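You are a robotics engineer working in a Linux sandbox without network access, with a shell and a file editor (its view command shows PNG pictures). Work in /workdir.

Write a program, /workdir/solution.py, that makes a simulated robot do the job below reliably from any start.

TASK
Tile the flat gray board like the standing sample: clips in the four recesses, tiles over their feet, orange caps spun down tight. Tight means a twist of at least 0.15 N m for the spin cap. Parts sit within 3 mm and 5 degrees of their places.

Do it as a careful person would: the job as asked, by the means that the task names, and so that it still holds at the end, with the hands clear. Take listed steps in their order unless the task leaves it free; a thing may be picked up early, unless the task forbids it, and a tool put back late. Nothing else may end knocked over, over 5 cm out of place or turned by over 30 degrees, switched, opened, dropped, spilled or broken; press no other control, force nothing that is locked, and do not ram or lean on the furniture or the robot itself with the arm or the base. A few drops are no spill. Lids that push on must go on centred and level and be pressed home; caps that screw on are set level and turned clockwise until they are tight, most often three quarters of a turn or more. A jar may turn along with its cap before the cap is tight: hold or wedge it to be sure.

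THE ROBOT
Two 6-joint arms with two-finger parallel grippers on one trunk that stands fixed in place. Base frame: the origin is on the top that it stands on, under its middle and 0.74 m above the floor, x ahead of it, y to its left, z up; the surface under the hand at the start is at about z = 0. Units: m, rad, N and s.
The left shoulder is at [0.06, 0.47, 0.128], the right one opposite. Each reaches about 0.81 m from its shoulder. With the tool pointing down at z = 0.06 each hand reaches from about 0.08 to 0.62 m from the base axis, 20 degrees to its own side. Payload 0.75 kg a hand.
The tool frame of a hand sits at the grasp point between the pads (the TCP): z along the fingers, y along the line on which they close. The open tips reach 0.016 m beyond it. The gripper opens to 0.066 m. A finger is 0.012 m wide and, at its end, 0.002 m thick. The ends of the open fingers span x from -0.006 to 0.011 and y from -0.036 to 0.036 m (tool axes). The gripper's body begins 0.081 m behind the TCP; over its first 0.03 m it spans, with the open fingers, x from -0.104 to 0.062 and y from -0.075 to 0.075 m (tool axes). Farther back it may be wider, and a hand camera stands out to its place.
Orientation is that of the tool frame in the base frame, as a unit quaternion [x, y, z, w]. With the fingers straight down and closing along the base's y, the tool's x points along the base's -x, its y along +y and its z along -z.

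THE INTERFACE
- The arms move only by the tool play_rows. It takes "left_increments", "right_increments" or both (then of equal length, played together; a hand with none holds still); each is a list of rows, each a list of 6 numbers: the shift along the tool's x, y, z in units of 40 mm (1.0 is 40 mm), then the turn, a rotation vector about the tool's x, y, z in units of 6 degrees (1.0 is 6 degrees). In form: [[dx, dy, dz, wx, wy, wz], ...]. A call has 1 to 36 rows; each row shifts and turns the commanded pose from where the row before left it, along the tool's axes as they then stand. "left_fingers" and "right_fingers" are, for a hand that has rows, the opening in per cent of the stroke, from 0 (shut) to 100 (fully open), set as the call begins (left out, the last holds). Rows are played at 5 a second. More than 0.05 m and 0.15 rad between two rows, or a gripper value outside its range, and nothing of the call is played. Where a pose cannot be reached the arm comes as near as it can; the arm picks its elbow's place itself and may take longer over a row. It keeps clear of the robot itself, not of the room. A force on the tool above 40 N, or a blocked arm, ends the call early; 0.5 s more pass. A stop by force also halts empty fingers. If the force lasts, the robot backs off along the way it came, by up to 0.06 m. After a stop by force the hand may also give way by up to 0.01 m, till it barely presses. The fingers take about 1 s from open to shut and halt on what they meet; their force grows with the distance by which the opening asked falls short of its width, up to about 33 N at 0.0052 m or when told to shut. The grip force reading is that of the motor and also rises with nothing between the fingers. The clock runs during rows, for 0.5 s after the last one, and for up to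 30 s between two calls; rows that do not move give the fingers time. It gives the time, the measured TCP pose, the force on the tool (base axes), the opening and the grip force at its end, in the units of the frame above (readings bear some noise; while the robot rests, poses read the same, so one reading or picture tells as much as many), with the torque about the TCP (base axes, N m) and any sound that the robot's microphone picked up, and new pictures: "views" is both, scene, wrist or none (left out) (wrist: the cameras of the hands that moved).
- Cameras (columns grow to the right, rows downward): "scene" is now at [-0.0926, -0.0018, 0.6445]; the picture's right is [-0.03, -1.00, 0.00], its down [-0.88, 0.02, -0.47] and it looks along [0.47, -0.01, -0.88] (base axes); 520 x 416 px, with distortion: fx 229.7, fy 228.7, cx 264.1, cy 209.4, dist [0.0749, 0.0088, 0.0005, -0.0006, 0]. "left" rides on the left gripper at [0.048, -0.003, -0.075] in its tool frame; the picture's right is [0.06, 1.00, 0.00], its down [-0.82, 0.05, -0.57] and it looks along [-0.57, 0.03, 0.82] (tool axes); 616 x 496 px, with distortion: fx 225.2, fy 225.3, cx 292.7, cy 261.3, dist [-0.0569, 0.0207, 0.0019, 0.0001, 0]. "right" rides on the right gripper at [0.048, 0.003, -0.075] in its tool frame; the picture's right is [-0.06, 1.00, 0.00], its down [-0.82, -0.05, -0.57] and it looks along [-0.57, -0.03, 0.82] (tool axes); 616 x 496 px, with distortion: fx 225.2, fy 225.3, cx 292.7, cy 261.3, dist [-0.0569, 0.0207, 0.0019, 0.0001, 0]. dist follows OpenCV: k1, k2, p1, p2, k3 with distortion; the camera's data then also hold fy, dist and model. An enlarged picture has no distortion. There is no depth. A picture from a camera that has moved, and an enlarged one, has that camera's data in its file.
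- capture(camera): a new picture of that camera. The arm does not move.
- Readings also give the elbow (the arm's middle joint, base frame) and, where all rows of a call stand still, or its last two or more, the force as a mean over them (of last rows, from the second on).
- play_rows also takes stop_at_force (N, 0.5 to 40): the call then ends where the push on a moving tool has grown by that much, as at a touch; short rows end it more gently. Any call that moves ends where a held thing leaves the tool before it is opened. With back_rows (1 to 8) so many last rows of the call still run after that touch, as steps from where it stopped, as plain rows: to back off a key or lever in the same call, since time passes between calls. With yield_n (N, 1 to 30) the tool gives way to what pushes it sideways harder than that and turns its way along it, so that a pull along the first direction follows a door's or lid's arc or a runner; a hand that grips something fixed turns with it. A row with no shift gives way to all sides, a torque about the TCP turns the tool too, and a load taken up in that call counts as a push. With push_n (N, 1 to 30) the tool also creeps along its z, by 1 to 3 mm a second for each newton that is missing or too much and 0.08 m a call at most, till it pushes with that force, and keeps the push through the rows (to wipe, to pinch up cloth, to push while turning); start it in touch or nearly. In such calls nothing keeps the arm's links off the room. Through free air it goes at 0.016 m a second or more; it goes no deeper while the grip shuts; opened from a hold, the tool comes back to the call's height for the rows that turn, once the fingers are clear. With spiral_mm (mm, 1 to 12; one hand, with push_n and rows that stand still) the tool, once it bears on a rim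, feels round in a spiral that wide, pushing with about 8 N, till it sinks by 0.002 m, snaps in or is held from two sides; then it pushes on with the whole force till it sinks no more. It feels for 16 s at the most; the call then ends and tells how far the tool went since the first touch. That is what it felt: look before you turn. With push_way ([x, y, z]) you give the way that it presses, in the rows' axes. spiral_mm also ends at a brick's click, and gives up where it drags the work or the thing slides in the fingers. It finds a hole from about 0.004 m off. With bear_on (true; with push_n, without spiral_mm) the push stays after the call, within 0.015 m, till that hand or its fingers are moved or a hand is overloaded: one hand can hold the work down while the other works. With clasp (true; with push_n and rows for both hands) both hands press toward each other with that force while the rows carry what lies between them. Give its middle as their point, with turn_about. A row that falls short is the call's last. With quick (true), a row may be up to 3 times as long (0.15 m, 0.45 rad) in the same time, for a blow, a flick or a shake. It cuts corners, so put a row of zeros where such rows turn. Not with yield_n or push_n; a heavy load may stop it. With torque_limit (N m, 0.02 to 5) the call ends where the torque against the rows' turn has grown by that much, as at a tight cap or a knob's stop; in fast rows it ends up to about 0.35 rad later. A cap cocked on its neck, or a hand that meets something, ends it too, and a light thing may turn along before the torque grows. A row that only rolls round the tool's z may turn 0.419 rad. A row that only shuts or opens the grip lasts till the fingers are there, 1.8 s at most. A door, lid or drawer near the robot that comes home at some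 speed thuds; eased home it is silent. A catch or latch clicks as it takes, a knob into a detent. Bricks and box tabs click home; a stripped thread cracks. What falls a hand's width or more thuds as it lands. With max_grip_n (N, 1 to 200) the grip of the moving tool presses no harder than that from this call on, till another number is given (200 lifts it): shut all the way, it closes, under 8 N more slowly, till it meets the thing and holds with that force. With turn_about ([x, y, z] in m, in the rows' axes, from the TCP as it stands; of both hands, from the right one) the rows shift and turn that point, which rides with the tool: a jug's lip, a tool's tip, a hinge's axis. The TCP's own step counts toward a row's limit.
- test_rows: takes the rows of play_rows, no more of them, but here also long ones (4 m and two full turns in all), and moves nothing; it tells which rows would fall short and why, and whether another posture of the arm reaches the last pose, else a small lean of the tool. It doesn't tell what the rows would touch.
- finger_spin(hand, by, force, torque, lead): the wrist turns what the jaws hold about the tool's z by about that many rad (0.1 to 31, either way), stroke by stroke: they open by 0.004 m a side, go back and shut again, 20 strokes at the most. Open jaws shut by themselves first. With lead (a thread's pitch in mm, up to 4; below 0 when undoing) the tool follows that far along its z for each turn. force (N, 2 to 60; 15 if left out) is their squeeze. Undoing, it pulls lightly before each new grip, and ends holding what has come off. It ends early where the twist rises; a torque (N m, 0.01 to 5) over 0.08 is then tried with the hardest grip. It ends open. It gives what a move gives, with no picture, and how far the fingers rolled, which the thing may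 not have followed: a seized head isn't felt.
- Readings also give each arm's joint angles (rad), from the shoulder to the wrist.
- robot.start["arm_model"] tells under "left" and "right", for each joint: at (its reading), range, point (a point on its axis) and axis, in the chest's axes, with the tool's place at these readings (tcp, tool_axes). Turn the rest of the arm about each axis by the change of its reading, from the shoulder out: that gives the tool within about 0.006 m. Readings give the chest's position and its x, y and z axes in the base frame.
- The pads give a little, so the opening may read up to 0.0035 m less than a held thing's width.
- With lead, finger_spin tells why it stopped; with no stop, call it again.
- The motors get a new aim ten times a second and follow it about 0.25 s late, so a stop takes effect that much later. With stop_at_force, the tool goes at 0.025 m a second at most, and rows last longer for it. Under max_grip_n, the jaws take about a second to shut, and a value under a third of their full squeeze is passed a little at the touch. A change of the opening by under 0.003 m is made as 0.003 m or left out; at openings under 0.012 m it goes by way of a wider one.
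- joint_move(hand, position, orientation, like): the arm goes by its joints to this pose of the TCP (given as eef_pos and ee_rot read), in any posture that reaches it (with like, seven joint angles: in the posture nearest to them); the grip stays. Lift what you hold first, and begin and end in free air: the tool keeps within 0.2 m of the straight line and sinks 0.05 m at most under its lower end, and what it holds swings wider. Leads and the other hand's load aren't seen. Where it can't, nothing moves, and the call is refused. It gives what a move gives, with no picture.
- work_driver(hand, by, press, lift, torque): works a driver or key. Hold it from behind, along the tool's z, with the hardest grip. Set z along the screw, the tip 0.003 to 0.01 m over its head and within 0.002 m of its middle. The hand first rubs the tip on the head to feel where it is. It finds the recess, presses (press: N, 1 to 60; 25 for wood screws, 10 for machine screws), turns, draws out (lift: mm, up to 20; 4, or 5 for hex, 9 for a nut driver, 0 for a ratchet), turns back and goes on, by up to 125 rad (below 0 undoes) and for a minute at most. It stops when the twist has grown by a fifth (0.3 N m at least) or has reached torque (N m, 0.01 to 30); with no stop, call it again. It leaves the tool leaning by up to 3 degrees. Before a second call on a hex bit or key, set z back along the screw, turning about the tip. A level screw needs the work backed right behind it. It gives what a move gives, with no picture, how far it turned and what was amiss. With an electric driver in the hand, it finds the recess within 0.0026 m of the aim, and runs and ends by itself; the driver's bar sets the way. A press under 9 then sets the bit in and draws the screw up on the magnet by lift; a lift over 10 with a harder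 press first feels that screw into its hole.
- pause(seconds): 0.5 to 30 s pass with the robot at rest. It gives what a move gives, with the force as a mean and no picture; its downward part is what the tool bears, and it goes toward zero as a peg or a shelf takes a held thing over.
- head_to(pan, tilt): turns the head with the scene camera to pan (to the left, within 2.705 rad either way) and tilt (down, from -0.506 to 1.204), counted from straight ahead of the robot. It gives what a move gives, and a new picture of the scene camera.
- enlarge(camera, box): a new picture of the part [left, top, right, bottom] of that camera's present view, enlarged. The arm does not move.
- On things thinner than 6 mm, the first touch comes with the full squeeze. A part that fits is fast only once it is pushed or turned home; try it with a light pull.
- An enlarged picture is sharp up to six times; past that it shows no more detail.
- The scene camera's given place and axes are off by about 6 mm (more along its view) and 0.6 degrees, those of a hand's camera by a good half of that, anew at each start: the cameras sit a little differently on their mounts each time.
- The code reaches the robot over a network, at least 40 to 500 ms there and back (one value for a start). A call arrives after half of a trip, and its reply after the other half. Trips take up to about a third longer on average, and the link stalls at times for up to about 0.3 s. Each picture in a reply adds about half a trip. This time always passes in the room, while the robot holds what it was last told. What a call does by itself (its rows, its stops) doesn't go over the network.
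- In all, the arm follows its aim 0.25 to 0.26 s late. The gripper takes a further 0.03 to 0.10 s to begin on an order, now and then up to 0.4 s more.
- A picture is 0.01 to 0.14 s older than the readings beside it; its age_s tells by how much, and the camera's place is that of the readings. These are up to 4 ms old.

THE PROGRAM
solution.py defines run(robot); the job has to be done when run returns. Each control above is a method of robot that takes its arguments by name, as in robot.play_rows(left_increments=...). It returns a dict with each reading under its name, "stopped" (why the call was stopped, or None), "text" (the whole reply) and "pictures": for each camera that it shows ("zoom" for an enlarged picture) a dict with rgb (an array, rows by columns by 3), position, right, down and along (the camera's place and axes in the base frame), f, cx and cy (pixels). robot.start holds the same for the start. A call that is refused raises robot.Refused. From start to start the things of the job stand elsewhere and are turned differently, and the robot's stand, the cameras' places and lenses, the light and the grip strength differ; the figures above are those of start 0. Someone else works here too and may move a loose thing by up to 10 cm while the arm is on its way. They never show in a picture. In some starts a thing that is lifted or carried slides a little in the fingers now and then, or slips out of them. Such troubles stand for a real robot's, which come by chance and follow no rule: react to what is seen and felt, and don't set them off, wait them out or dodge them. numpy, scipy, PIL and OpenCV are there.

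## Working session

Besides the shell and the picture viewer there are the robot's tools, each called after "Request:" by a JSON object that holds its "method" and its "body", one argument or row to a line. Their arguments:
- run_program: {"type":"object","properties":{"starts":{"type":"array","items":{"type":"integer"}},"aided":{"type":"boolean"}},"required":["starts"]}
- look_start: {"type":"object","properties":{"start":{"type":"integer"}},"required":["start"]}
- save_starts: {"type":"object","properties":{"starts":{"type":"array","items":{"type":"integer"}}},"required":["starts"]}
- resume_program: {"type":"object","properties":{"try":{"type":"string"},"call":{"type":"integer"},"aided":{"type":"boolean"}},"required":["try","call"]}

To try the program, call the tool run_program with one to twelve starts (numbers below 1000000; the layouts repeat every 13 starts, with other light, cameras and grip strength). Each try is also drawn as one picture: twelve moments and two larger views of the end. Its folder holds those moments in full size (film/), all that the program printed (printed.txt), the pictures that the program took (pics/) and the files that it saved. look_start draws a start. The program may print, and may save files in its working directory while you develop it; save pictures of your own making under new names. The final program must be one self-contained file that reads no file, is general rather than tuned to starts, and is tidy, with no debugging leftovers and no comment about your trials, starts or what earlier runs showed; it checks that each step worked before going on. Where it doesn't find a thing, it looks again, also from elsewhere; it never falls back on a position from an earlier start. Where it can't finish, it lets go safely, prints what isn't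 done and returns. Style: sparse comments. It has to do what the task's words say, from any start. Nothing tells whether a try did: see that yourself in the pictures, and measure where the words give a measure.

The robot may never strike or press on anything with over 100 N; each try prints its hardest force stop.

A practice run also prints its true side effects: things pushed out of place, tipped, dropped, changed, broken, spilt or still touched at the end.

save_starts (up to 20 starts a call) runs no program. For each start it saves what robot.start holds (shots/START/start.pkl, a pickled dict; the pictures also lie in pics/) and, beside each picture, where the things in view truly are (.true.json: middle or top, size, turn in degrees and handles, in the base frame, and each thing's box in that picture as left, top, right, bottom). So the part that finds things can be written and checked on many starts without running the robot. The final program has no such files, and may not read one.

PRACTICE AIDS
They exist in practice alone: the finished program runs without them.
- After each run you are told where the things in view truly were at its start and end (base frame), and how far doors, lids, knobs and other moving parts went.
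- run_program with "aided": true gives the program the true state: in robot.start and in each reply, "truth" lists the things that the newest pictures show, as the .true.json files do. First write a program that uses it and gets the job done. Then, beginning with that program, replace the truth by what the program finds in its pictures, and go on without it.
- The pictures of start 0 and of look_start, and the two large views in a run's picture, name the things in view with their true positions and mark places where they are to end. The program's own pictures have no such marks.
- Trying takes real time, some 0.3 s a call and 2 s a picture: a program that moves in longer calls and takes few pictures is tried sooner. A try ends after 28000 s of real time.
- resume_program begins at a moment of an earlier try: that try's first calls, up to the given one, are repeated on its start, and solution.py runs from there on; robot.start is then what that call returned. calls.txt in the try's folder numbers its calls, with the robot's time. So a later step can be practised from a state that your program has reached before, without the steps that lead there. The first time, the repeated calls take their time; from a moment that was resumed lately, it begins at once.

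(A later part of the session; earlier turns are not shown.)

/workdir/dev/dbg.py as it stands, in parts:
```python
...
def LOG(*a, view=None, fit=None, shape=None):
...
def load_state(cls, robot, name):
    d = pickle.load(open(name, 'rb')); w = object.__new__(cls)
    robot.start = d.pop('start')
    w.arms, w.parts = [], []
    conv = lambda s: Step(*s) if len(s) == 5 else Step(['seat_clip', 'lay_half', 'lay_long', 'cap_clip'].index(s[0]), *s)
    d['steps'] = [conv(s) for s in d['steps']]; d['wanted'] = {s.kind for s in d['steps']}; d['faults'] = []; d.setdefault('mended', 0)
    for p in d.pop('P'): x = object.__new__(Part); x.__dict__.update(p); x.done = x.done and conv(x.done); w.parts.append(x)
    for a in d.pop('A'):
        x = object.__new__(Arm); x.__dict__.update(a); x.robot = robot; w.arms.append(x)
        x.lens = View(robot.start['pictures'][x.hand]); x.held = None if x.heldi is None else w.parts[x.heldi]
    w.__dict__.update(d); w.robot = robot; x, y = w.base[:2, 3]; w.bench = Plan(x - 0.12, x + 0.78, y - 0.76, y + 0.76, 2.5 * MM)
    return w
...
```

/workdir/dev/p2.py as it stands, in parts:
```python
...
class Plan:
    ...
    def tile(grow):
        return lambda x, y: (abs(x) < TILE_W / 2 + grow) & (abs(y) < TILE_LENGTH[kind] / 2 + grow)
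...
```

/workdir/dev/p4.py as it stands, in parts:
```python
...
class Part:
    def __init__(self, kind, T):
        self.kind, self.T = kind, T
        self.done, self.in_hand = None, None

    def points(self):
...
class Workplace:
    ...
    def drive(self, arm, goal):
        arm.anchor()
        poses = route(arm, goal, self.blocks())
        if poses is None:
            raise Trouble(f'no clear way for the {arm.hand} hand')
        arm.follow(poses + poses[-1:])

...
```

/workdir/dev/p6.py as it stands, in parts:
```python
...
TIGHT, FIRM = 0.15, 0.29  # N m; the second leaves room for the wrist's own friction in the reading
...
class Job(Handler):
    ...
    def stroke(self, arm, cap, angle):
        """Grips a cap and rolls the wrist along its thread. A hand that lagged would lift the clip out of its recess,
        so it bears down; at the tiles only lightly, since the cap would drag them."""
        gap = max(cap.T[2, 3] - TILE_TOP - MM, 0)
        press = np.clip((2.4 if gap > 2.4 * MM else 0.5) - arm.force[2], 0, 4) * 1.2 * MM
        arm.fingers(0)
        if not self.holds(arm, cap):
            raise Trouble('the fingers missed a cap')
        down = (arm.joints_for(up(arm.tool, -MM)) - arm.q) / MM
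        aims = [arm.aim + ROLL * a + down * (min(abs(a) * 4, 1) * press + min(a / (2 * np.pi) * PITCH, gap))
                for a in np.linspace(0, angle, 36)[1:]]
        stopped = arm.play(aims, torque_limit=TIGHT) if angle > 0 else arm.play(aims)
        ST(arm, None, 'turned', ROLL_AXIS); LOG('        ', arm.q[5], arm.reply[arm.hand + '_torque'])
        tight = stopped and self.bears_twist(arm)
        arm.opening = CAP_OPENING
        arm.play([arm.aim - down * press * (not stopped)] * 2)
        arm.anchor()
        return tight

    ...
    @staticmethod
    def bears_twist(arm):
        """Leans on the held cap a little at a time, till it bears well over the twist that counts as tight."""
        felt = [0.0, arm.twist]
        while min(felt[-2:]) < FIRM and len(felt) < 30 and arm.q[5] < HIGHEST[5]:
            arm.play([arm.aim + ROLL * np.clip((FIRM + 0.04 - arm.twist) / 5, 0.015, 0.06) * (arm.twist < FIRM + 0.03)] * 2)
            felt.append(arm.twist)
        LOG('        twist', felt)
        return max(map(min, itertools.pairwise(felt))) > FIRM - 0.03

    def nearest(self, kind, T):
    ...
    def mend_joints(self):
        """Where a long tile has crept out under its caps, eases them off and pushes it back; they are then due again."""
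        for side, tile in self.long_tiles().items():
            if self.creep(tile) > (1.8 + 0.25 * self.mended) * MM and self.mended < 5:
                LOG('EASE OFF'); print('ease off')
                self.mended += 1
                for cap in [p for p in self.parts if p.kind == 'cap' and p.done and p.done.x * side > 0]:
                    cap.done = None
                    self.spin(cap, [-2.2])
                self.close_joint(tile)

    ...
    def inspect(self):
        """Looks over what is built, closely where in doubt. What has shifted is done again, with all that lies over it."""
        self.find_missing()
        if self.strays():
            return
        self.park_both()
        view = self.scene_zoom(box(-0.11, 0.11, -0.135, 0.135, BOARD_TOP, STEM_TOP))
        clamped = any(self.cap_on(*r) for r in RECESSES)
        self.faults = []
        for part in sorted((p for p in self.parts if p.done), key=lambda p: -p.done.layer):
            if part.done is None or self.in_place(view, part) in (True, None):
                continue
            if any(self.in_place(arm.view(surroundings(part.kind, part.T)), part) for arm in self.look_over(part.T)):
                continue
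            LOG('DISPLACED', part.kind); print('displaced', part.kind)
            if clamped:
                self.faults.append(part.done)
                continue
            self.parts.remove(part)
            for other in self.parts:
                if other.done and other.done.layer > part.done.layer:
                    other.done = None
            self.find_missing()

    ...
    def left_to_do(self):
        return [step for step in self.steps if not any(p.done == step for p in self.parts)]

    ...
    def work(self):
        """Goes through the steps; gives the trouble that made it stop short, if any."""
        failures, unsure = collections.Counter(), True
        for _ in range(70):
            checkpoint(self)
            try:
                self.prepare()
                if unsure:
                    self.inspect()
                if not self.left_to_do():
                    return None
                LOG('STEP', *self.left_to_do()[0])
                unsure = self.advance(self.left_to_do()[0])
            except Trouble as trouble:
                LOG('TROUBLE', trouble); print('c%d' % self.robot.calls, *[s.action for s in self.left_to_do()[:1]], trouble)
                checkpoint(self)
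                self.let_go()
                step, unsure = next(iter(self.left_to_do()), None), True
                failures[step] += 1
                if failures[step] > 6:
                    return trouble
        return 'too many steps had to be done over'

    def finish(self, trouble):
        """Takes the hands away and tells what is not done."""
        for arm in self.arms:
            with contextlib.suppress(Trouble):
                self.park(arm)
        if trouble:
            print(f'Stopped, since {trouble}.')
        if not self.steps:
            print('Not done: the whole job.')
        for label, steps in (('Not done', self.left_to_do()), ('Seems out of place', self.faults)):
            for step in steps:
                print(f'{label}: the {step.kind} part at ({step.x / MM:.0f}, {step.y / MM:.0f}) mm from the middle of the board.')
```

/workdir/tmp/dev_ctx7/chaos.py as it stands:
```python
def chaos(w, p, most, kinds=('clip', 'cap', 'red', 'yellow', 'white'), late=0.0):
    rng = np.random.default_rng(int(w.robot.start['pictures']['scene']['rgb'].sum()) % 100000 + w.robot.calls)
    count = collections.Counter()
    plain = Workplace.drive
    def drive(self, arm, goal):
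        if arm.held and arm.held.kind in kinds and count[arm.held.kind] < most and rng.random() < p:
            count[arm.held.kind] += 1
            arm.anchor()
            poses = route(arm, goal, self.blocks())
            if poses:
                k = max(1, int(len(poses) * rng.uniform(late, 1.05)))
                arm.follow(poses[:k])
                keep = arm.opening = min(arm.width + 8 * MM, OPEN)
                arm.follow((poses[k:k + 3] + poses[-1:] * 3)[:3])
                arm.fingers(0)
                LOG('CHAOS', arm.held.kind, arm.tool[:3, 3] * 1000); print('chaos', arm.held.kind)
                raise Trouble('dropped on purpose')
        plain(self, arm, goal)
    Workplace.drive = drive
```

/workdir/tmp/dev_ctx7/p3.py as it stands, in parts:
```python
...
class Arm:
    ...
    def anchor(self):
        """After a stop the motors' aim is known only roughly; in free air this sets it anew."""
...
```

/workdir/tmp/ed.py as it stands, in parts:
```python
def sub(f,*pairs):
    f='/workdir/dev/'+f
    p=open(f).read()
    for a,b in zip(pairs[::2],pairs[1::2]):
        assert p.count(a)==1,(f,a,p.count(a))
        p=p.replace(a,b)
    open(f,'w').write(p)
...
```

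Request:
{"method": "run_program", "body": {
  "starts": [154,155,156,157,158,159,160,161,162,163,164,165]
}}

```text
start 154: the program ran to its end; ended at 1053 s after 674 calls; force stops 0; side effects: none; picture: runs/048_start154/film.png
truly, at the start (base frame, m): red half tile middle [0.174, -0.62, 0.005], turned 171.0 degrees; yellow half tile middle [0.326, -0.278, 0.005], turned 3.0 degrees; white long tile middle [0.13, 0.2, 0.005], turned -32.0 degrees; white long tile middle [0.465, 0.224, 0.005], turned -106.0 degrees; leveling clip middle [0.54, -0.452, 0.022], turned -129.0 degrees; leveling clip middle [0.408, -0.593, 0.022], turned 37.0 degrees; leveling clip middle [0.078, -0.308, 0.022], turned 114.0 degrees; leveling clip middle [0.055, -0.244, 0.022], turned 77.0 degrees; spin cap middle [0.461, -0.208, 0.013], turned 175.0 degrees; spin cap middle [0.432, -0.508, 0.013], turned 49.0 degrees; spin cap middle [0.499, -0.339, 0.013], turned 138.0 degrees; spin cap middle [0.361, -0.522, 0.013], turned 147.0 degrees; green half tile middle [0.255, -0.415, 0.005], turned 0.0 degrees; grey long tile middle [0.325, 0.21, 0.005], turned -90.0 degrees
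truly, at the end (base frame, m): red half tile middle [0.32, -0.039, 0.021], turned 90.0 degrees; yellow half tile middle [0.32, -0.16, 0.021], turned -91.0 degrees; white long tile middle [0.258, -0.099, 0.021], turned -90.0 degrees; white long tile middle [0.381, -0.101, 0.021], turned -90.0 degrees; leveling clip middle [0.289, -0.03, 0.035], turned -94.0 degrees; leveling clip middle [0.35, -0.171, 0.035], turned 89.0 degrees; leveling clip middle [0.289, -0.17, 0.035], turned 88.0 degrees; leveling clip middle [0.351, -0.03, 0.035], turned 88.0 degrees; spin cap middle [0.289, -0.03, 0.039], turned 45.0 degrees; spin cap middle [0.351, -0.03, 0.039], turned 105.0 degrees; spin cap middle [0.35, -0.171, 0.039], turned -167.0 degrees; spin cap middle [0.289, -0.17, 0.039], turned -147.0 degrees; green half tile middle [0.255, -0.415, 0.005], turned 0.0 degrees; grey long tile middle [0.325, 0.21, 0.005], turned -90.0 degrees

start 155: the program ran to its end; ended at 1050 s after 708 calls; force stops 0; side effects: none; picture: runs/048_start155/film.png
truly, at the start (base frame, m): red half tile middle [0.274, -0.429, 0.005], turned -179.0 degrees; yellow half tile middle [0.234, -0.219, 0.005], turned -7.0 degrees; white long tile middle [0.086, 0.243, 0.005], turned 119.0 degrees; white long tile middle [0.534, 0.35, 0.005], turned 158.0 degrees; leveling clip middle [0.18, -0.068, 0.022], turned -139.0 degrees; leveling clip middle [0.397, -0.179, 0.022], turned 136.0 degrees; leveling clip middle [0.346, -0.243, 0.022], turned 3.0 degrees; leveling clip middle [0.561, -0.264, 0.022], turned 160.0 degrees; spin cap middle [0.401, -0.412, 0.013], turned 122.0 degrees; spin cap middle [0.46, -0.118, 0.013], turned -19.0 degrees; spin cap middle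 [0.474, -0.178, 0.013], turned 99.0 degrees; spin cap middle [0.556, -0.358, 0.013], turned -110.0 degrees; green half tile middle [0.255, -0.315, 0.005], turned 0.0 degrees; grey long tile middle [0.325, 0.31, 0.005], turned -90.0 degrees
truly, at the end (base frame, m): red half tile middle [0.32, 0.061, 0.021], turned 89.0 degrees; yellow half tile middle [0.319, -0.061, 0.021], turned 90.0 degrees; white long tile middle [0.258, 0.001, 0.021], turned 90.0 degrees; white long tile middle [0.381, 0.0, 0.021], turned 89.0 degrees; leveling clip middle [0.352, 0.069, 0.035], turned -90.0 degrees; leveling clip middle [0.289, -0.07, 0.035], turned -93.0 degrees; leveling clip middle [0.29, 0.07, 0.035], turned 87.0 degrees; leveling clip middle [0.35, -0.071, 0.035], turned -90.0 degrees; spin cap middle [0.352, 0.069, 0.039], turned -58.0 degrees; spin cap middle [0.29, 0.07, 0.039], turned 56.0 degrees; spin cap middle [0.35, -0.071, 0.039], turned 25.0 degrees; spin cap middle [0.289, -0.07, 0.039], turned -92.0 degrees; grey long tile middle [0.325, 0.31, 0.005], turned -90.0 degrees; green half tile middle [0.255, -0.315, 0.005], turned 0.0 degrees

start 156: the program ran to its end; ended at 1257 s after 783 calls; force stops 0; side effects: none; picture: runs/048_start156/film.png
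truly, at the start (base frame, m): red half tile middle [0.305, -0.379, 0.005], turned 169.0 degrees; yellow half tile middle [0.165, -0.045, 0.005], turned -63.0 degrees; white long tile middle [0.081, 0.187, 0.005], turned 62.0 degrees; white long tile middle [0.49, 0.388, 0.005], turned 90.0 degrees; leveling clip middle [0.465, -0.206, 0.022], turned -134.0 degrees; leveling clip middle [0.479, -0.043, 0.022], turned 137.0 degrees; leveling clip middle [0.486, -0.263, 0.022], turned 108.0 degrees; leveling clip middle [0.416, -0.099, 0.022], turned -52.0 degrees; spin cap middle [0.363, -0.253, 0.013], turned 38.0 degrees; spin cap middle [0.479, 0.1, 0.013], turned -147.0 degrees; spin cap middle [0.493, -0.143, 0.013], turned 138.0 degrees; spin cap middle [0.51, -0.335, 0.013], turned -76.0 degrees; green half tile middle [0.255, -0.215, 0.005], turned 0.0 degrees; grey long tile middle [0.325, 0.41, 0.005], turned -90.0 degrees
truly, at the end (base frame, m): red half tile middle [0.32, 0.161, 0.021], turned 89.0 degrees; yellow half tile middle [0.32, 0.039, 0.021], turned -90.0 degrees; white long tile middle [0.382, 0.1, 0.021], turned 90.0 degrees; white long tile middle [0.257, 0.1, 0.021], turned 89.0 degrees; leveling clip middle [0.35, 0.03, 0.035], turned -93.0 degrees; leveling clip middle [0.351, 0.17, 0.035], turned 87.0 degrees; leveling clip middle [0.29, 0.029, 0.035], turned 89.0 degrees; leveling clip middle [0.289, 0.17, 0.035], turned -93.0 degrees; spin cap middle [0.35, 0.03, 0.039], turned -152.0 degrees; spin cap middle [0.351, 0.17, 0.039], turned 119.0 degrees; spin cap middle [0.289, 0.17, 0.039], turned -176.0 degrees; spin cap middle [0.29, 0.029, 0.039], turned -6.0 degrees; grey long tile middle [0.325, 0.41, 0.005], turned -90.0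 degrees; green half tile middle [0.255, -0.215, 0.005], turned 0.0 degrees

start 157: the program ran to its end; ended at 1222 s after 765 calls; force stops 0; side effects: none; picture: runs/048_start157/film.png
truly, at the start (base frame, m): red half tile middle [0.376, -0.382, 0.005], turned -105.0 degrees; yellow half tile middle [0.202, -0.225, 0.005], turned 10.0 degrees; white long tile middle [0.114, 0.221, 0.005], turned -115.0 degrees; white long tile middle [0.521, 0.301, 0.005], turned -118.0 degrees; leveling clip middle [0.373, -0.153, 0.022], turned -91.0 degrees; leveling clip middle [0.463, -0.083, 0.022], turned 103.0 degrees; leveling clip middle [0.317, -0.199, 0.022], turned 124.0 degrees; leveling clip middle [0.41, -0.199, 0.022], turned 118.0 degrees; spin cap middle [0.563, -0.229, 0.013], turned -165.0 degrees; spin cap middle [0.183, -0.034, 0.013], turned -14.0 degrees; spin cap middle [0.42, -0.262, 0.013], turned 47.0 degrees; spin cap middle [0.456, -0.481, 0.013], turned 101.0 degrees; green half tile middle [0.255, -0.315, 0.005], turned 0.0 degrees; grey long tile middle [0.325, 0.31, 0.005], turned -90.0 degrees
truly, at the end (base frame, m): red half tile middle [0.32, 0.061, 0.021], turned 90.0 degrees; yellow half tile middle [0.32, -0.061, 0.021], turned 89.0 degrees; white long tile middle [0.258, 0.001, 0.021], turned -90.0 degrees; white long tile middle [0.381, -0.001, 0.021], turned 90.0 degrees; leveling clip middle [0.351, 0.07, 0.035], turned -93.0 degrees; leveling clip middle [0.289, -0.07, 0.035], turned -93.0 degrees; leveling clip middle [0.289, 0.07, 0.035], turned 86.0 degrees; leveling clip middle [0.35, -0.07, 0.035], turned 87.0 degrees; spin cap middle [0.289, 0.07, 0.039], turned 169.0 degrees; spin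 cap middle [0.351, 0.07, 0.039], turned -90.0 degrees; spin cap middle [0.289, -0.07, 0.039], turned 65.0 degrees; spin cap middle [0.35, -0.07, 0.039], turned 160.0 degrees; green half tile middle [0.255, -0.315, 0.005], turned 0.0 degrees; grey long tile middle [0.325, 0.31, 0.005], turned -90.0 degrees

start 158: the program ran to its end; ended at 1209 s after 725 calls; force stops 0; side effects: none; picture: runs/048_start158/film.png
truly, at the start (base frame, m): red half tile middle [0.195, -0.383, 0.005], turned 105.0 degrees; yellow half tile middle [0.247, -0.134, 0.005], turned 1.0 degrees; white long tile middle [0.079, 0.264, 0.005], turned -5.0 degrees; white long tile middle [0.485, 0.396, 0.005], turned -84.0 degrees; leveling clip middle [0.183, 0.132, 0.022], turned -47.0 degrees; leveling clip middle [0.351, -0.07, 0.022], turned 120.0 degrees; leveling clip middle [0.352, -0.124, 0.022], turned 101.0 degrees; leveling clip middle [0.641, -0.268, 0.022], turned -7.0 degrees; spin cap middle [0.453, 0.045, 0.013], turned 152.0 degrees; spin cap middle [0.111, -0.111, 0.013], turned 0.0 degrees; spin cap middle [0.593, -0.132, 0.013], turned 104.0 degrees; spin cap middle [0.476, -0.276, 0.013], turned -14.0 degrees; green half tile middle [0.255, -0.215, 0.005], turned 0.0 degrees; grey long tile middle [0.325, 0.41, 0.005], turned -90.0 degrees
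truly, at the end (base frame, m): red half tile middle [0.32, 0.161, 0.021], turned -91.0 degrees; yellow half tile middle [0.321, 0.041, 0.021], turned 88.0 degrees; white long tile middle [0.258, 0.101, 0.021], turned -90.0 degrees; white long tile middle [0.383, 0.1, 0.021], turned -91.0 degrees; leveling clip middle [0.351, 0.17, 0.035], turned -92.0 degrees; leveling clip middle [0.288, 0.171, 0.035], turned 88.0 degrees; leveling clip middle [0.351, 0.03, 0.035], turned 87.0 degrees; leveling clip middle [0.289, 0.03, 0.035], turned 87.0 degrees; spin cap middle [0.351, 0.03, 0.039], turned -162.0 degrees; spin cap middle [0.351, 0.17, 0.039], turned 15.0 degrees; spin cap middle [0.288, 0.171, 0.039], turned 32.0 degrees; spin cap middle [0.289, 0.03, 0.039], turned -27.0 degrees; grey long tile middle [0.325, 0.41, 0.005], turned -90.0 degrees; green half tile middle [0.255, -0.215, 0.005], turned 0.0 degrees

start 159: the program ran to its end; ended at 1211 s after 789 calls; force stops 0; side effects: none; picture: runs/048_start159/film.png
truly, at the start (base frame, m): red half tile middle [0.458, -0.479, 0.005], turned 93.0 degrees; yellow half tile middle [0.299, -0.293, 0.005], turned -18.0 degrees; white long tile middle [0.168, 0.152, 0.005], turned 91.0 degrees; white long tile middle [0.494, 0.208, 0.005], turned -114.0 degrees; leveling clip middle [0.179, -0.266, 0.022], turned 40.0 degrees; leveling clip middle [0.074, -0.293, 0.022], turned -167.0 degrees; leveling clip middle [0.329, -0.489, 0.022], turned -118.0 degrees; leveling clip middle [0.426, -0.57, 0.022], turned -86.0 degrees; spin cap middle [0.476, 0.005, 0.013], turned -16.0 degrees; spin cap middle [0.468, -0.29, 0.013], turned -28.0 degrees; spin cap middle [0.467, -0.172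, 0.013], turned -179.0 degrees; spin cap middle [0.298, -0.62, 0.013], turned -140.0 degrees; grey long tile middle [0.325, 0.21, 0.005], turned -90.0 degrees; green half tile middle [0.255, -0.415, 0.005], turned 0.0 degrees
truly, at the end (base frame, m): red half tile middle [0.319, -0.039, 0.021], turned 89.0 degrees; yellow half tile middle [0.319, -0.16, 0.021], turned 89.0 degrees; white long tile middle [0.38, -0.1, 0.021], turned -90.0 degrees; white long tile middle [0.257, -0.099, 0.021], turned -89.0 degrees; leveling clip middle [0.35, -0.03, 0.035], turned 88.0 degrees; leveling clip middle [0.289, -0.17, 0.035], turned -93.0 degrees; leveling clip middle [0.289, -0.03, 0.035], turned -93.0 degrees; leveling clip middle [0.35, -0.171, 0.035], turned 90.0 degrees; spin cap middle [0.289, -0.03, 0.039], turned -53.0 degrees; spin cap middle [0.289, -0.17, 0.039], turned 71.0 degrees; spin cap middle [0.35, -0.171, 0.039], turned 52.0 degrees; spin cap middle [0.35, -0.03, 0.039], turned -64.0 degrees; green half tile middle [0.255, -0.415, 0.005], turned 0.0 degrees; grey long tile middle [0.325, 0.21, 0.005], turned -90.0 degrees

start 160: the program ran to its end; ended at 1145 s after 678 calls; force stops 0; side effects: none; picture: runs/048_start160/film.png
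truly, at the start (base frame, m): red half tile middle [0.31, -0.385, 0.005], turned 55.0 degrees; yellow half tile middle [0.151, -0.086, 0.005], turned 20.0 degrees; white long tile middle [0.09, 0.239, 0.005], turned -39.0 degrees; white long tile middle [0.464, 0.471, 0.005], turned -93.0 degrees; leveling clip middle [0.37, -0.067, 0.022], turned -113.0 degrees; leveling clip middle [0.155, -0.186, 0.022], turned 56.0 degrees; leveling clip middle [0.276, -0.076, 0.022], turned -41.0 degrees; leveling clip middle [0.091, -0.325, 0.022], turned 124.0 degrees; spin cap middle [0.525, -0.337, 0.013], turned -38.0 degrees; spin cap middle [0.386, -0.267, 0.013], turned -156.0 degrees; spin cap middle [0.466, -0.02, 0.013], turned -52.0 degrees; spin cap middle [0.568, -0.176, 0.013], turned 45.0 degrees; green half tile middle [0.255, -0.215, 0.005], turned 0.0 degrees; grey long tile middle [0.325, 0.41, 0.005], turned -90.0 degrees
truly, at the end (base frame, m): red half tile middle [0.321, 0.161, 0.021], turned 89.0 degrees; yellow half tile middle [0.32, 0.038, 0.021], turned 90.0 degrees; white long tile middle [0.383, 0.099, 0.021], turned -91.0 degrees; white long tile middle [0.258, 0.1, 0.021], turned 90.0 degrees; leveling clip middle [0.288, 0.171, 0.035], turned 90.0 degrees; leveling clip middle [0.35, 0.03, 0.035], turned 87.0 degrees; leveling clip middle [0.351, 0.17, 0.035], turned -90.0 degrees; leveling clip middle [0.289, 0.03, 0.035], turned -93.0 degrees; spin cap middle [0.289, 0.03, 0.039], turned 42.0 degrees; spin cap middle [0.35, 0.03, 0.039], turned 76.0 degrees; spin cap middle [0.351, 0.17, 0.039], turned -15.0 degrees; spin cap middle [0.288, 0.171, 0.039], turned 93.0 degrees; grey long tile middle [0.325, 0.41, 0.005], turned -90.0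 degrees; green half tile middle [0.255, -0.215, 0.005], turned 0.0 degrees

start 161: the program ran to its end; ended at 1477 s after 808 calls; force stops 0; side effects: none; picture: runs/048_start161/film.png
truly, at the start (base frame, m): red half tile middle [0.337, -0.486, 0.005], turned 1.0 degrees; yellow half tile middle [0.16, -0.263, 0.005], turned -17.0 degrees; white long tile middle [0.108, 0.257, 0.005], turned -17.0 degrees; white long tile middle [0.528, 0.323, 0.005], turned -35.0 degrees; leveling clip middle [0.191, 0.109, 0.022], turned -177.0 degrees; leveling clip middle [0.399, -0.147, 0.022], turned -174.0 degrees; leveling clip middle [0.122, -0.058, 0.022], turned -81.0 degrees; leveling clip middle [0.331, -0.578, 0.022], turned -35.0 degrees; spin cap middle [0.356, -0.263, 0.013], turned 161.0 degrees; spin cap middle [0.531, -0.475, 0.013], turned -27.0 degrees; spin cap middle [0.513, -0.276, 0.013], turned -14.0 degrees; spin cap middle [0.555, -0.385, 0.013], turned -126.0 degrees; green half tile middle [0.205, -0.365, 0.005], turned 0.0 degrees; grey long tile middle [0.275, 0.26, 0.005], turned -90.0 degrees
truly, at the end (base frame, m): red half tile middle [0.27, 0.011, 0.021], turned -90.0 degrees; yellow half tile middle [0.27, -0.111, 0.021], turned 90.0 degrees; white long tile middle [0.208, -0.05, 0.021], turned -91.0 degrees; white long tile middle [0.332, -0.05, 0.021], turned -90.0 degrees; leveling clip middle [0.239, -0.12, 0.035], turned -93.0 degrees; leveling clip middle [0.3, -0.12, 0.035], turned 87.0 degrees; leveling clip middle [0.301, 0.02, 0.035], turned -93.0 degrees; leveling clip middle [0.239, 0.02, 0.035], turned 86.0 degrees; spin cap middle [0.301, 0.02, 0.039], turned -142.0 degrees; spin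 cap middle [0.239, -0.12, 0.039], turned 26.0 degrees; spin cap middle [0.239, 0.02, 0.039], turned 85.0 degrees; spin cap middle [0.3, -0.12, 0.039], turned -115.0 degrees; green half tile middle [0.205, -0.365, 0.005], turned 0.0 degrees; grey long tile middle [0.275, 0.26, 0.005], turned -90.0 degrees

start 162: the program ran to its end; ended at 1361 s after 731 calls; force stops 0; side effects: none; picture: runs/048_start162/film.png
truly, at the start (base frame, m): red half tile middle [0.25, -0.489, 0.005], turned 64.0 degrees; yellow half tile middle [0.188, -0.184, 0.005], turned 127.0 degrees; white long tile middle [0.134, 0.216, 0.005], turned -82.0 degrees; white long tile middle [0.502, 0.281, 0.005], turned 135.0 degrees; leveling clip middle [0.456, -0.036, 0.022], turned -157.0 degrees; leveling clip middle [0.525, -0.497, 0.022], turned 124.0 degrees; leveling clip middle [0.321, -0.216, 0.022], turned -25.0 degrees; leveling clip middle [0.496, -0.365, 0.022], turned -87.0 degrees; spin cap middle [0.136, 0.04, 0.013], turned 72.0 degrees; spin cap middle [0.062, -0.304, 0.013], turned 63.0 degrees; spin cap middle [0.458, -0.102, 0.013], turned -56.0 degrees; spin cap middle [0.618, -0.271, 0.013], turned 148.0 degrees; green half tile middle [0.255, -0.315, 0.005], turned 0.0 degrees; grey long tile middle [0.325, 0.31, 0.005], turned -90.0 degrees
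truly, at the end (base frame, m): red half tile middle [0.32, 0.061, 0.021], turned -90.0 degrees; yellow half tile middle [0.32, -0.06, 0.021], turned -92.0 degrees; white long tile middle [0.382, -0.001, 0.021], turned -91.0 degrees; white long tile middle [0.258, 0.001, 0.021], turned 90.0 degrees; leveling clip middle [0.289, -0.07, 0.035], turned 87.0 degrees; leveling clip middle [0.351, 0.07, 0.035], turned -92.0 degrees; leveling clip middle [0.289, 0.07, 0.035], turned 86.0 degrees; leveling clip middle [0.35, -0.07, 0.035], turned -93.0 degrees; spin cap middle [0.351, 0.07, 0.039], turned 86.0 degrees; spin cap middle [0.35, -0.07, 0.039], turned -4.0 degrees; spin cap middle [0.289, -0.07, 0.039], turned 171.0 degrees; spin cap middle [0.289, 0.07, 0.039], turned 167.0 degrees; grey long tile middle [0.325, 0.31, 0.005], turned -90.0 degrees; green half tile middle [0.255, -0.315, 0.005], turned 0.0 degrees

start 163: the program ran to its end; ended at 1118 s after 675 calls; force stops 0; side effects: none; picture: runs/048_start163/film.png
truly, at the start (base frame, m): red half tile middle [0.28, -0.43, 0.005], turned -162.0 degrees; yellow half tile middle [0.271, -0.208, 0.005], turned 59.0 degrees; white long tile middle [0.049, 0.227, 0.005], turned -47.0 degrees; white long tile middle [0.506, 0.225, 0.005], turned 7.0 degrees; leveling clip middle [0.457, 0.031, 0.022], turned -59.0 degrees; leveling clip middle [0.493, -0.442, 0.022], turned 169.0 degrees; leveling clip middle [0.54, -0.353, 0.022], turned -164.0 degrees; leveling clip middle [0.465, -0.141, 0.022], turned 35.0 degrees; spin cap middle [0.456, 0.11, 0.013], turned -51.0 degrees; spin cap middle [0.131, -0.059, 0.013], turned -137.0 degrees; spin cap middle [0.66, -0.375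, 0.013], turned -176.0 degrees; spin cap middle [0.474, -0.268, 0.013], turned 95.0 degrees; green half tile middle [0.255, -0.315, 0.005], turned 0.0 degrees; grey long tile middle [0.325, 0.31, 0.005], turned -90.0 degrees
truly, at the end (base frame, m): red half tile middle [0.32, 0.061, 0.021], turned 90.0 degrees; yellow half tile middle [0.319, -0.06, 0.021], turned 90.0 degrees; white long tile middle [0.382, 0.0, 0.021], turned -91.0 degrees; white long tile middle [0.258, 0.001, 0.021], turned 90.0 degrees; leveling clip middle [0.35, 0.071, 0.035], turned -90.0 degrees; leveling clip middle [0.351, -0.07, 0.035], turned -92.0 degrees; leveling clip middle [0.288, 0.071, 0.035], turned -92.0 degrees; leveling clip middle [0.289, -0.07, 0.035], turned 88.0 degrees; spin cap middle [0.288, 0.071, 0.039], turned 72.0 degrees; spin cap middle [0.35, 0.071, 0.039], turned -142.0 degrees; spin cap middle [0.351, -0.07, 0.039], turned -143.0 degrees; spin cap middle [0.289, -0.07, 0.039], turned 113.0 degrees; green half tile middle [0.255, -0.315, 0.005], turned 0.0 degrees; grey long tile middle [0.325, 0.31, 0.005], turned -90.0 degrees

start 164: the program ran to its end; ended at 1156 s after 722 calls; force stops 0; side effects: none; picture: runs/048_start164/film.png
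truly, at the start (base frame, m): red half tile middle [0.412, -0.433, 0.005], turned 163.0 degrees; yellow half tile middle [0.137, -0.089, 0.005], turned 31.0 degrees; white long tile middle [0.225, 0.411, 0.005], turned 93.0 degrees; white long tile middle [0.49, 0.394, 0.005], turned -32.0 degrees; leveling clip middle [0.496, -0.208, 0.022], turned 130.0 degrees; leveling clip middle [0.376, -0.269, 0.022], turned 55.0 degrees; leveling clip middle [0.555, -0.304, 0.022], turned -20.0 degrees; leveling clip middle [0.268, -0.292, 0.022], turned -171.0 degrees; spin cap middle [0.436, -0.146, 0.013], turned 150.0 degrees; spin cap middle [0.459, 0.019, 0.013], turned -1.0 degrees; spin cap middle [0.255, -0.075, 0.013], turned 124.0 degrees; spin cap middle [0.528, -0.112, 0.013], turned -137.0 degrees; green half tile middle [0.255, -0.215, 0.005], turned 0.0 degrees; grey long tile middle [0.325, 0.41, 0.005], turned -90.0 degrees
truly, at the end (base frame, m): red half tile middle [0.32, 0.162, 0.021], turned -90.0 degrees; yellow half tile middle [0.32, 0.039, 0.021], turned 89.0 degrees; white long tile middle [0.257, 0.101, 0.021], turned 91.0 degrees; white long tile middle [0.382, 0.1, 0.021], turned -91.0 degrees; leveling clip middle [0.35, 0.171, 0.035], turned -91.0 degrees; leveling clip middle [0.288, 0.17, 0.035], turned 89.0 degrees; leveling clip middle [0.289, 0.03, 0.035], turned 88.0 degrees; leveling clip middle [0.351, 0.029, 0.035], turned -91.0 degrees; spin cap middle [0.289, 0.03, 0.039], turned -162.0 degrees; spin cap middle [0.288, 0.17, 0.039], turned 126.0 degrees; spin cap middle [0.35, 0.171, 0.039], turned 134.0 degrees; spin cap middle [0.351, 0.029, 0.039], turned 143.0 degrees; grey long tile middle [0.325, 0.41, 0.005], turned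 -90.0 degrees; green half tile middle [0.255, -0.215, 0.005], turned 0.0 degrees

start 165: the program ran to its end; ended at 1140 s after 695 calls; force stops 0; side effects: none; picture: runs/048_start165/film.png
truly, at the start (base frame, m): red half tile middle [0.285, -0.409, 0.005], turned 178.0 degrees; yellow half tile middle [0.195, -0.218, 0.005], turned -21.0 degrees; white long tile middle [0.129, 0.287, 0.005], turned 13.0 degrees; white long tile middle [0.443, 0.361, 0.005], turned -69.0 degrees; leveling clip middle [0.183, -0.085, 0.022], turned -45.0 degrees; leveling clip middle [0.427, -0.554, 0.022], turned 167.0 degrees; leveling clip middle [0.523, -0.419, 0.022], turned 124.0 degrees; leveling clip middle [0.451, -0.335, 0.022], turned -116.0 degrees; spin cap middle [0.454, 0.071, 0.013], turned -120.0 degrees; spin cap middle [0.355, -0.192, 0.013], turned 72.0 degrees; spin cap middle [0.451, -0.185, 0.013], turned 147.0 degrees; spin cap middle [0.453, -0.272, 0.013], turned 71.0 degrees; green half tile middle [0.255, -0.315, 0.005], turned 0.0 degrees; grey long tile middle [0.325, 0.31, 0.005], turned -90.0 degrees
truly, at the end (base frame, m): red half tile middle [0.32, 0.062, 0.021], turned 90.0 degrees; yellow half tile middle [0.32, -0.061, 0.021], turned 89.0 degrees; white long tile middle [0.258, 0.0, 0.021], turned -90.0 degrees; white long tile middle [0.381, 0.0, 0.021], turned -91.0 degrees; leveling clip middle [0.351, 0.07, 0.035], turned -93.0 degrees; leveling clip middle [0.289, 0.07, 0.035], turned 88.0 degrees; leveling clip middle [0.289, -0.07, 0.035], turned -92.0 degrees; leveling clip middle [0.35, -0.07, 0.035], turned -93.0 degrees; spin cap middle [0.351, 0.07, 0.039], turned -16.0 degrees;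 spin cap middle [0.289, 0.07, 0.039], turned 94.0 degrees; spin cap middle [0.35, -0.07, 0.039], turned 160.0 degrees; spin cap middle [0.289, -0.07, 0.039], turned 81.0 degrees; grey long tile middle [0.325, 0.31, 0.005], turned -90.0 degrees; green half tile middle [0.255, -0.315, 0.005], turned 0.0 degrees
```

```bash
cd /workdir; cp solution.py tmp/solution_run048.py; ls runs | tail -13 | tr '\n' ' '; echo; ls runs/048_start161 | head -20; ls runs/048_start161/pics | wc -l; wc -c runs/048_*/printed.txt; cut -d' ' -f4- runs/048_*/calls.txt | sed 's/[0-9]\+/N/g' | sort | uniq -c | sort -rn | head -20
```

```text
047_start146 048_start154 048_start155 048_start156 048_start157 048_start158 048_start159 048_start160 048_start161 048_start162 048_start163 048_start164 048_start165 
calls.txt
film
film.png
pics
printed.txt
solution.py
396
0 runs/048_start154/printed.txt
0 runs/048_start155/printed.txt
0 runs/048_start156/printed.txt
0 runs/048_start157/printed.txt
0 runs/048_start158/printed.txt
0 runs/048_start159/printed.txt
0 runs/048_start160/printed.txt
0 runs/048_start161/printed.txt
0 runs/048_start162/printed.txt
0 runs/048_start163/printed.txt
0 runs/048_start164/printed.txt
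0 runs/048_start165/printed.txt
0 total
   6742 play_rows
   1944 enlarge
     55 joint_move
     12 head_to
```

View /workdir/runs/048_start161/film.png

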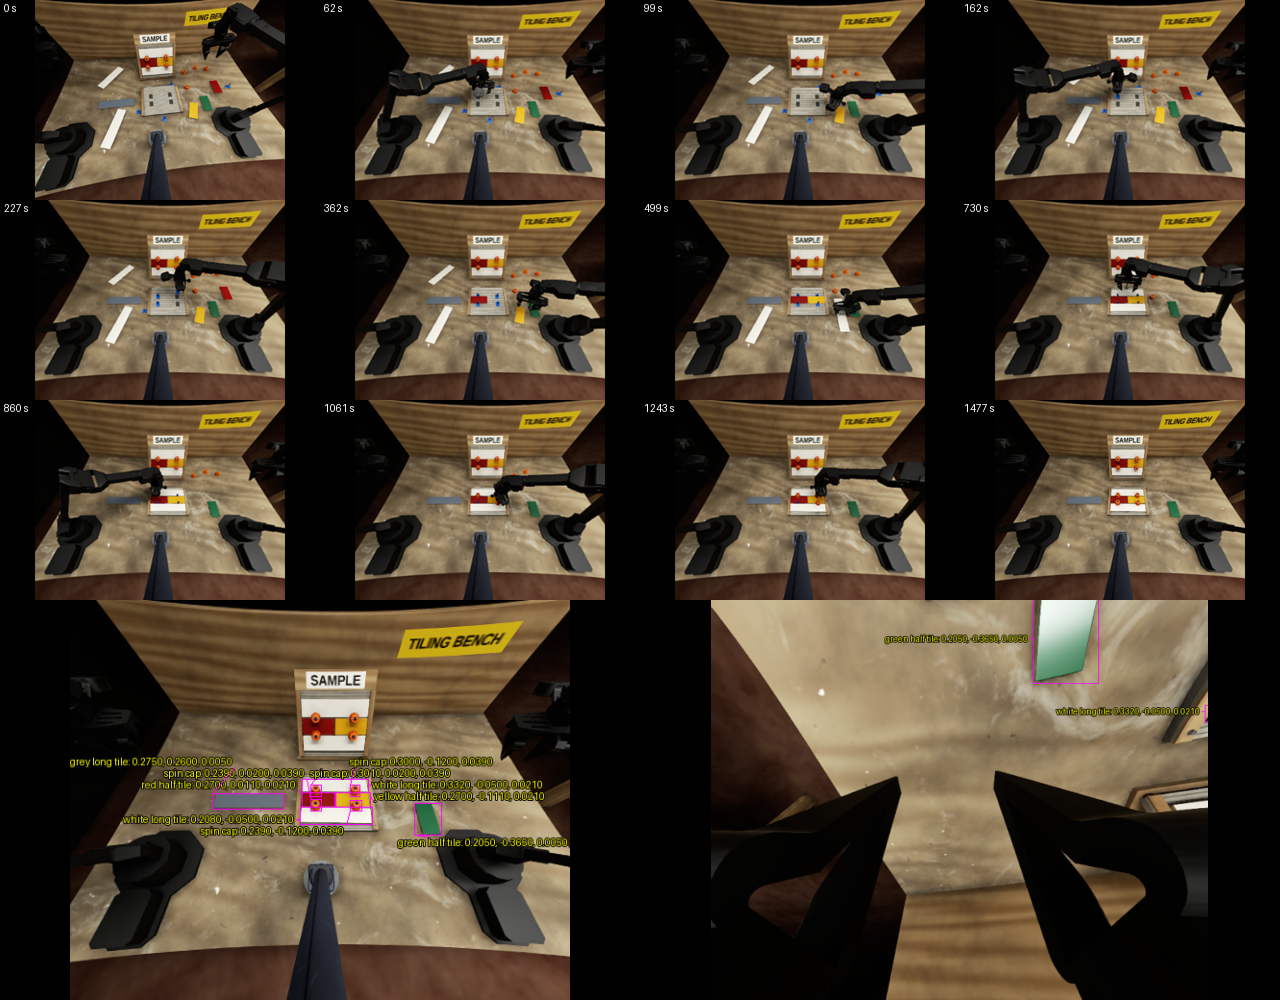

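```bash
cd /workdir/tmp && python3 - <<'E'
from ed import *
sub('p4.py', "        self.done, self.in_hand = None, None\n", "        self.done, self.in_hand, self.twist = None, None, 0.0\n")
sub('p6.py', "        tight = stopped and self.bears_twist(arm)\n", "        cap.twist = self.borne_twist(arm) if stopped else 0.0\n",
"""        arm.anchor()
        return tight
""", """        arm.anchor()
        return cap.twist > FIRM - 0.03
""",
"    def bears_twist(arm):", "    def borne_twist(arm):",
"        return max(map(min, itertools.pairwise(felt))) > FIRM - 0.03\n", "        return max(map(min, itertools.pairwise(felt)))\n",
"""                LOG('TROUBLE', trouble); print('c%d' % self.robot.calls, *[s.action for s in self.left_to_do()[:1]], trouble)
""", """                LOG('TROUBLE', trouble)
                print(f'Setback: {trouble}.')
""",
"""        if trouble:
            print(f'Stopped""", """        twists = [f'{p.twist:.2f}' for p in self.parts if p.kind == 'cap' and p.done]
        if twists:
            print(f'The caps bore twists of {", ".join(twists)} N m.')
        if trouble:
            print(f'Stopped""",
"""        \"\"\"Takes the hands away and tells what is not done.\"\"\"""", """        \"\"\"Takes the hands away and tells how tight the caps are and what is not done.\"\"\"""",
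"""            LOG('DISPLACED', part.kind); print('displaced', part.kind)
""", """            LOG('DISPLACED', part.kind)
            print(f'Setback: a {part.kind} part has shifted.')
""",
"""                LOG('EASE OFF'); print('ease off')
""", """                LOG('EASE OFF')
                print(f'Setback: a {tile.kind} tile has crept out under its caps.')
""")
sub('dbg.py', "x = object.__new__(Part); x.__dict__.update(p);", "x = object.__new__(Part); x.twist = 0.0; x.__dict__.update(p);")
E
cd /workdir && ./build.sh dev/dbg.py dev/chaos.py dev/x9.py && python3 tmp/names.py; head -30 dev/x16.py; head -20 dev/x14.py
```

```text
undefined set()
self attrs undefined set()
unused ['st', 'truth_of', 'resume', 'run', 'seat_clip', 'lay_half', 'lay_long', 'cap_clip', 'MOVES']


def run(robot):
    w = resume(robot, '/workdir/runs/036_start139/state775.pkl')
    M = []
    with open('/workdir/runs/036_start139/moves.pkl', 'rb') as h:
        while True:
            try: M.append(pickle.load(h))
            except EOFError: break
    def show(tag, a):
        seen = {}
        for cam in ('scene', a.hand):
            for k, c, y, t in truth_parts(w.robot.capture(camera=cam)['truth']):
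                c = (c - w.robot.B) * 1000
                if abs(c[0]) < 100 and 20 < c[1] < 100: seen['%s(%d,%d,%d)y%dt%d' % (k, *c.round(), t['yaw'], t['tilt'])] = 1
        print(tag, (a.tool @ TIP)[:3, 3].round(4) * 1000, a.force, '%.1f' % (a.width * 1000), *sorted(s for s in seen if '(-' in s or 'red' in s))
    m = next(m for m in M if m['call'] == 795)
    a = w.arms[1]
    a.aim, a.q, a.sag = m['before']; a.opening = m['opening']
    a.fingers(0.05); show('let go', a)
    a.glide(up(a.tool, 0.03)); show('up', a)
    cap = next(p for p in w.parts if p.kind == 'cap' and not p.done); cap.T = shift(-0.031, 0.07, 0.038)
    w.arms[0].note(a.reply)
    w.spin(cap, [STROKE] * 2); show('spun', w.arms[0])

AX, ROLL = np.array([0, 0, TIP[2, 3]]), np.eye(6)[5]
def run(robot):
    w = resume(robot, STATE)
    arm = w.arms[1]
    for cap in [p for p in w.parts if p.kind == 'cap'][:3]:
        for depth in (14, 10.5, 17, 8.5):
            def over(height):
                T = shift(*cap.T[:2, 3], height) @ DOWN @ shift(z=-TIP[2, 3])
                return T @ flat(0, 0, 0, -0.5 - arm.joints_for(T)[5])
            arm.opening = 40 * MM
            w.travel(arm, over(CARRY))
            w.measure_cap(arm, cap)
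            arm.settle(over(cap.T[2, 3] + depth * MM), 0.7 * MM, 1.5 * MM, AX)
            z = apply(arm.tool, AX)[2] - TILE_TOP
            arm.fingers(0)
            felt = []
            for _ in range(26):
                arm.play([arm.aim + ROLL * 0.04] * 2); felt.append(arm.twist)
                if min(felt[-2:]) > 0.42: break
```

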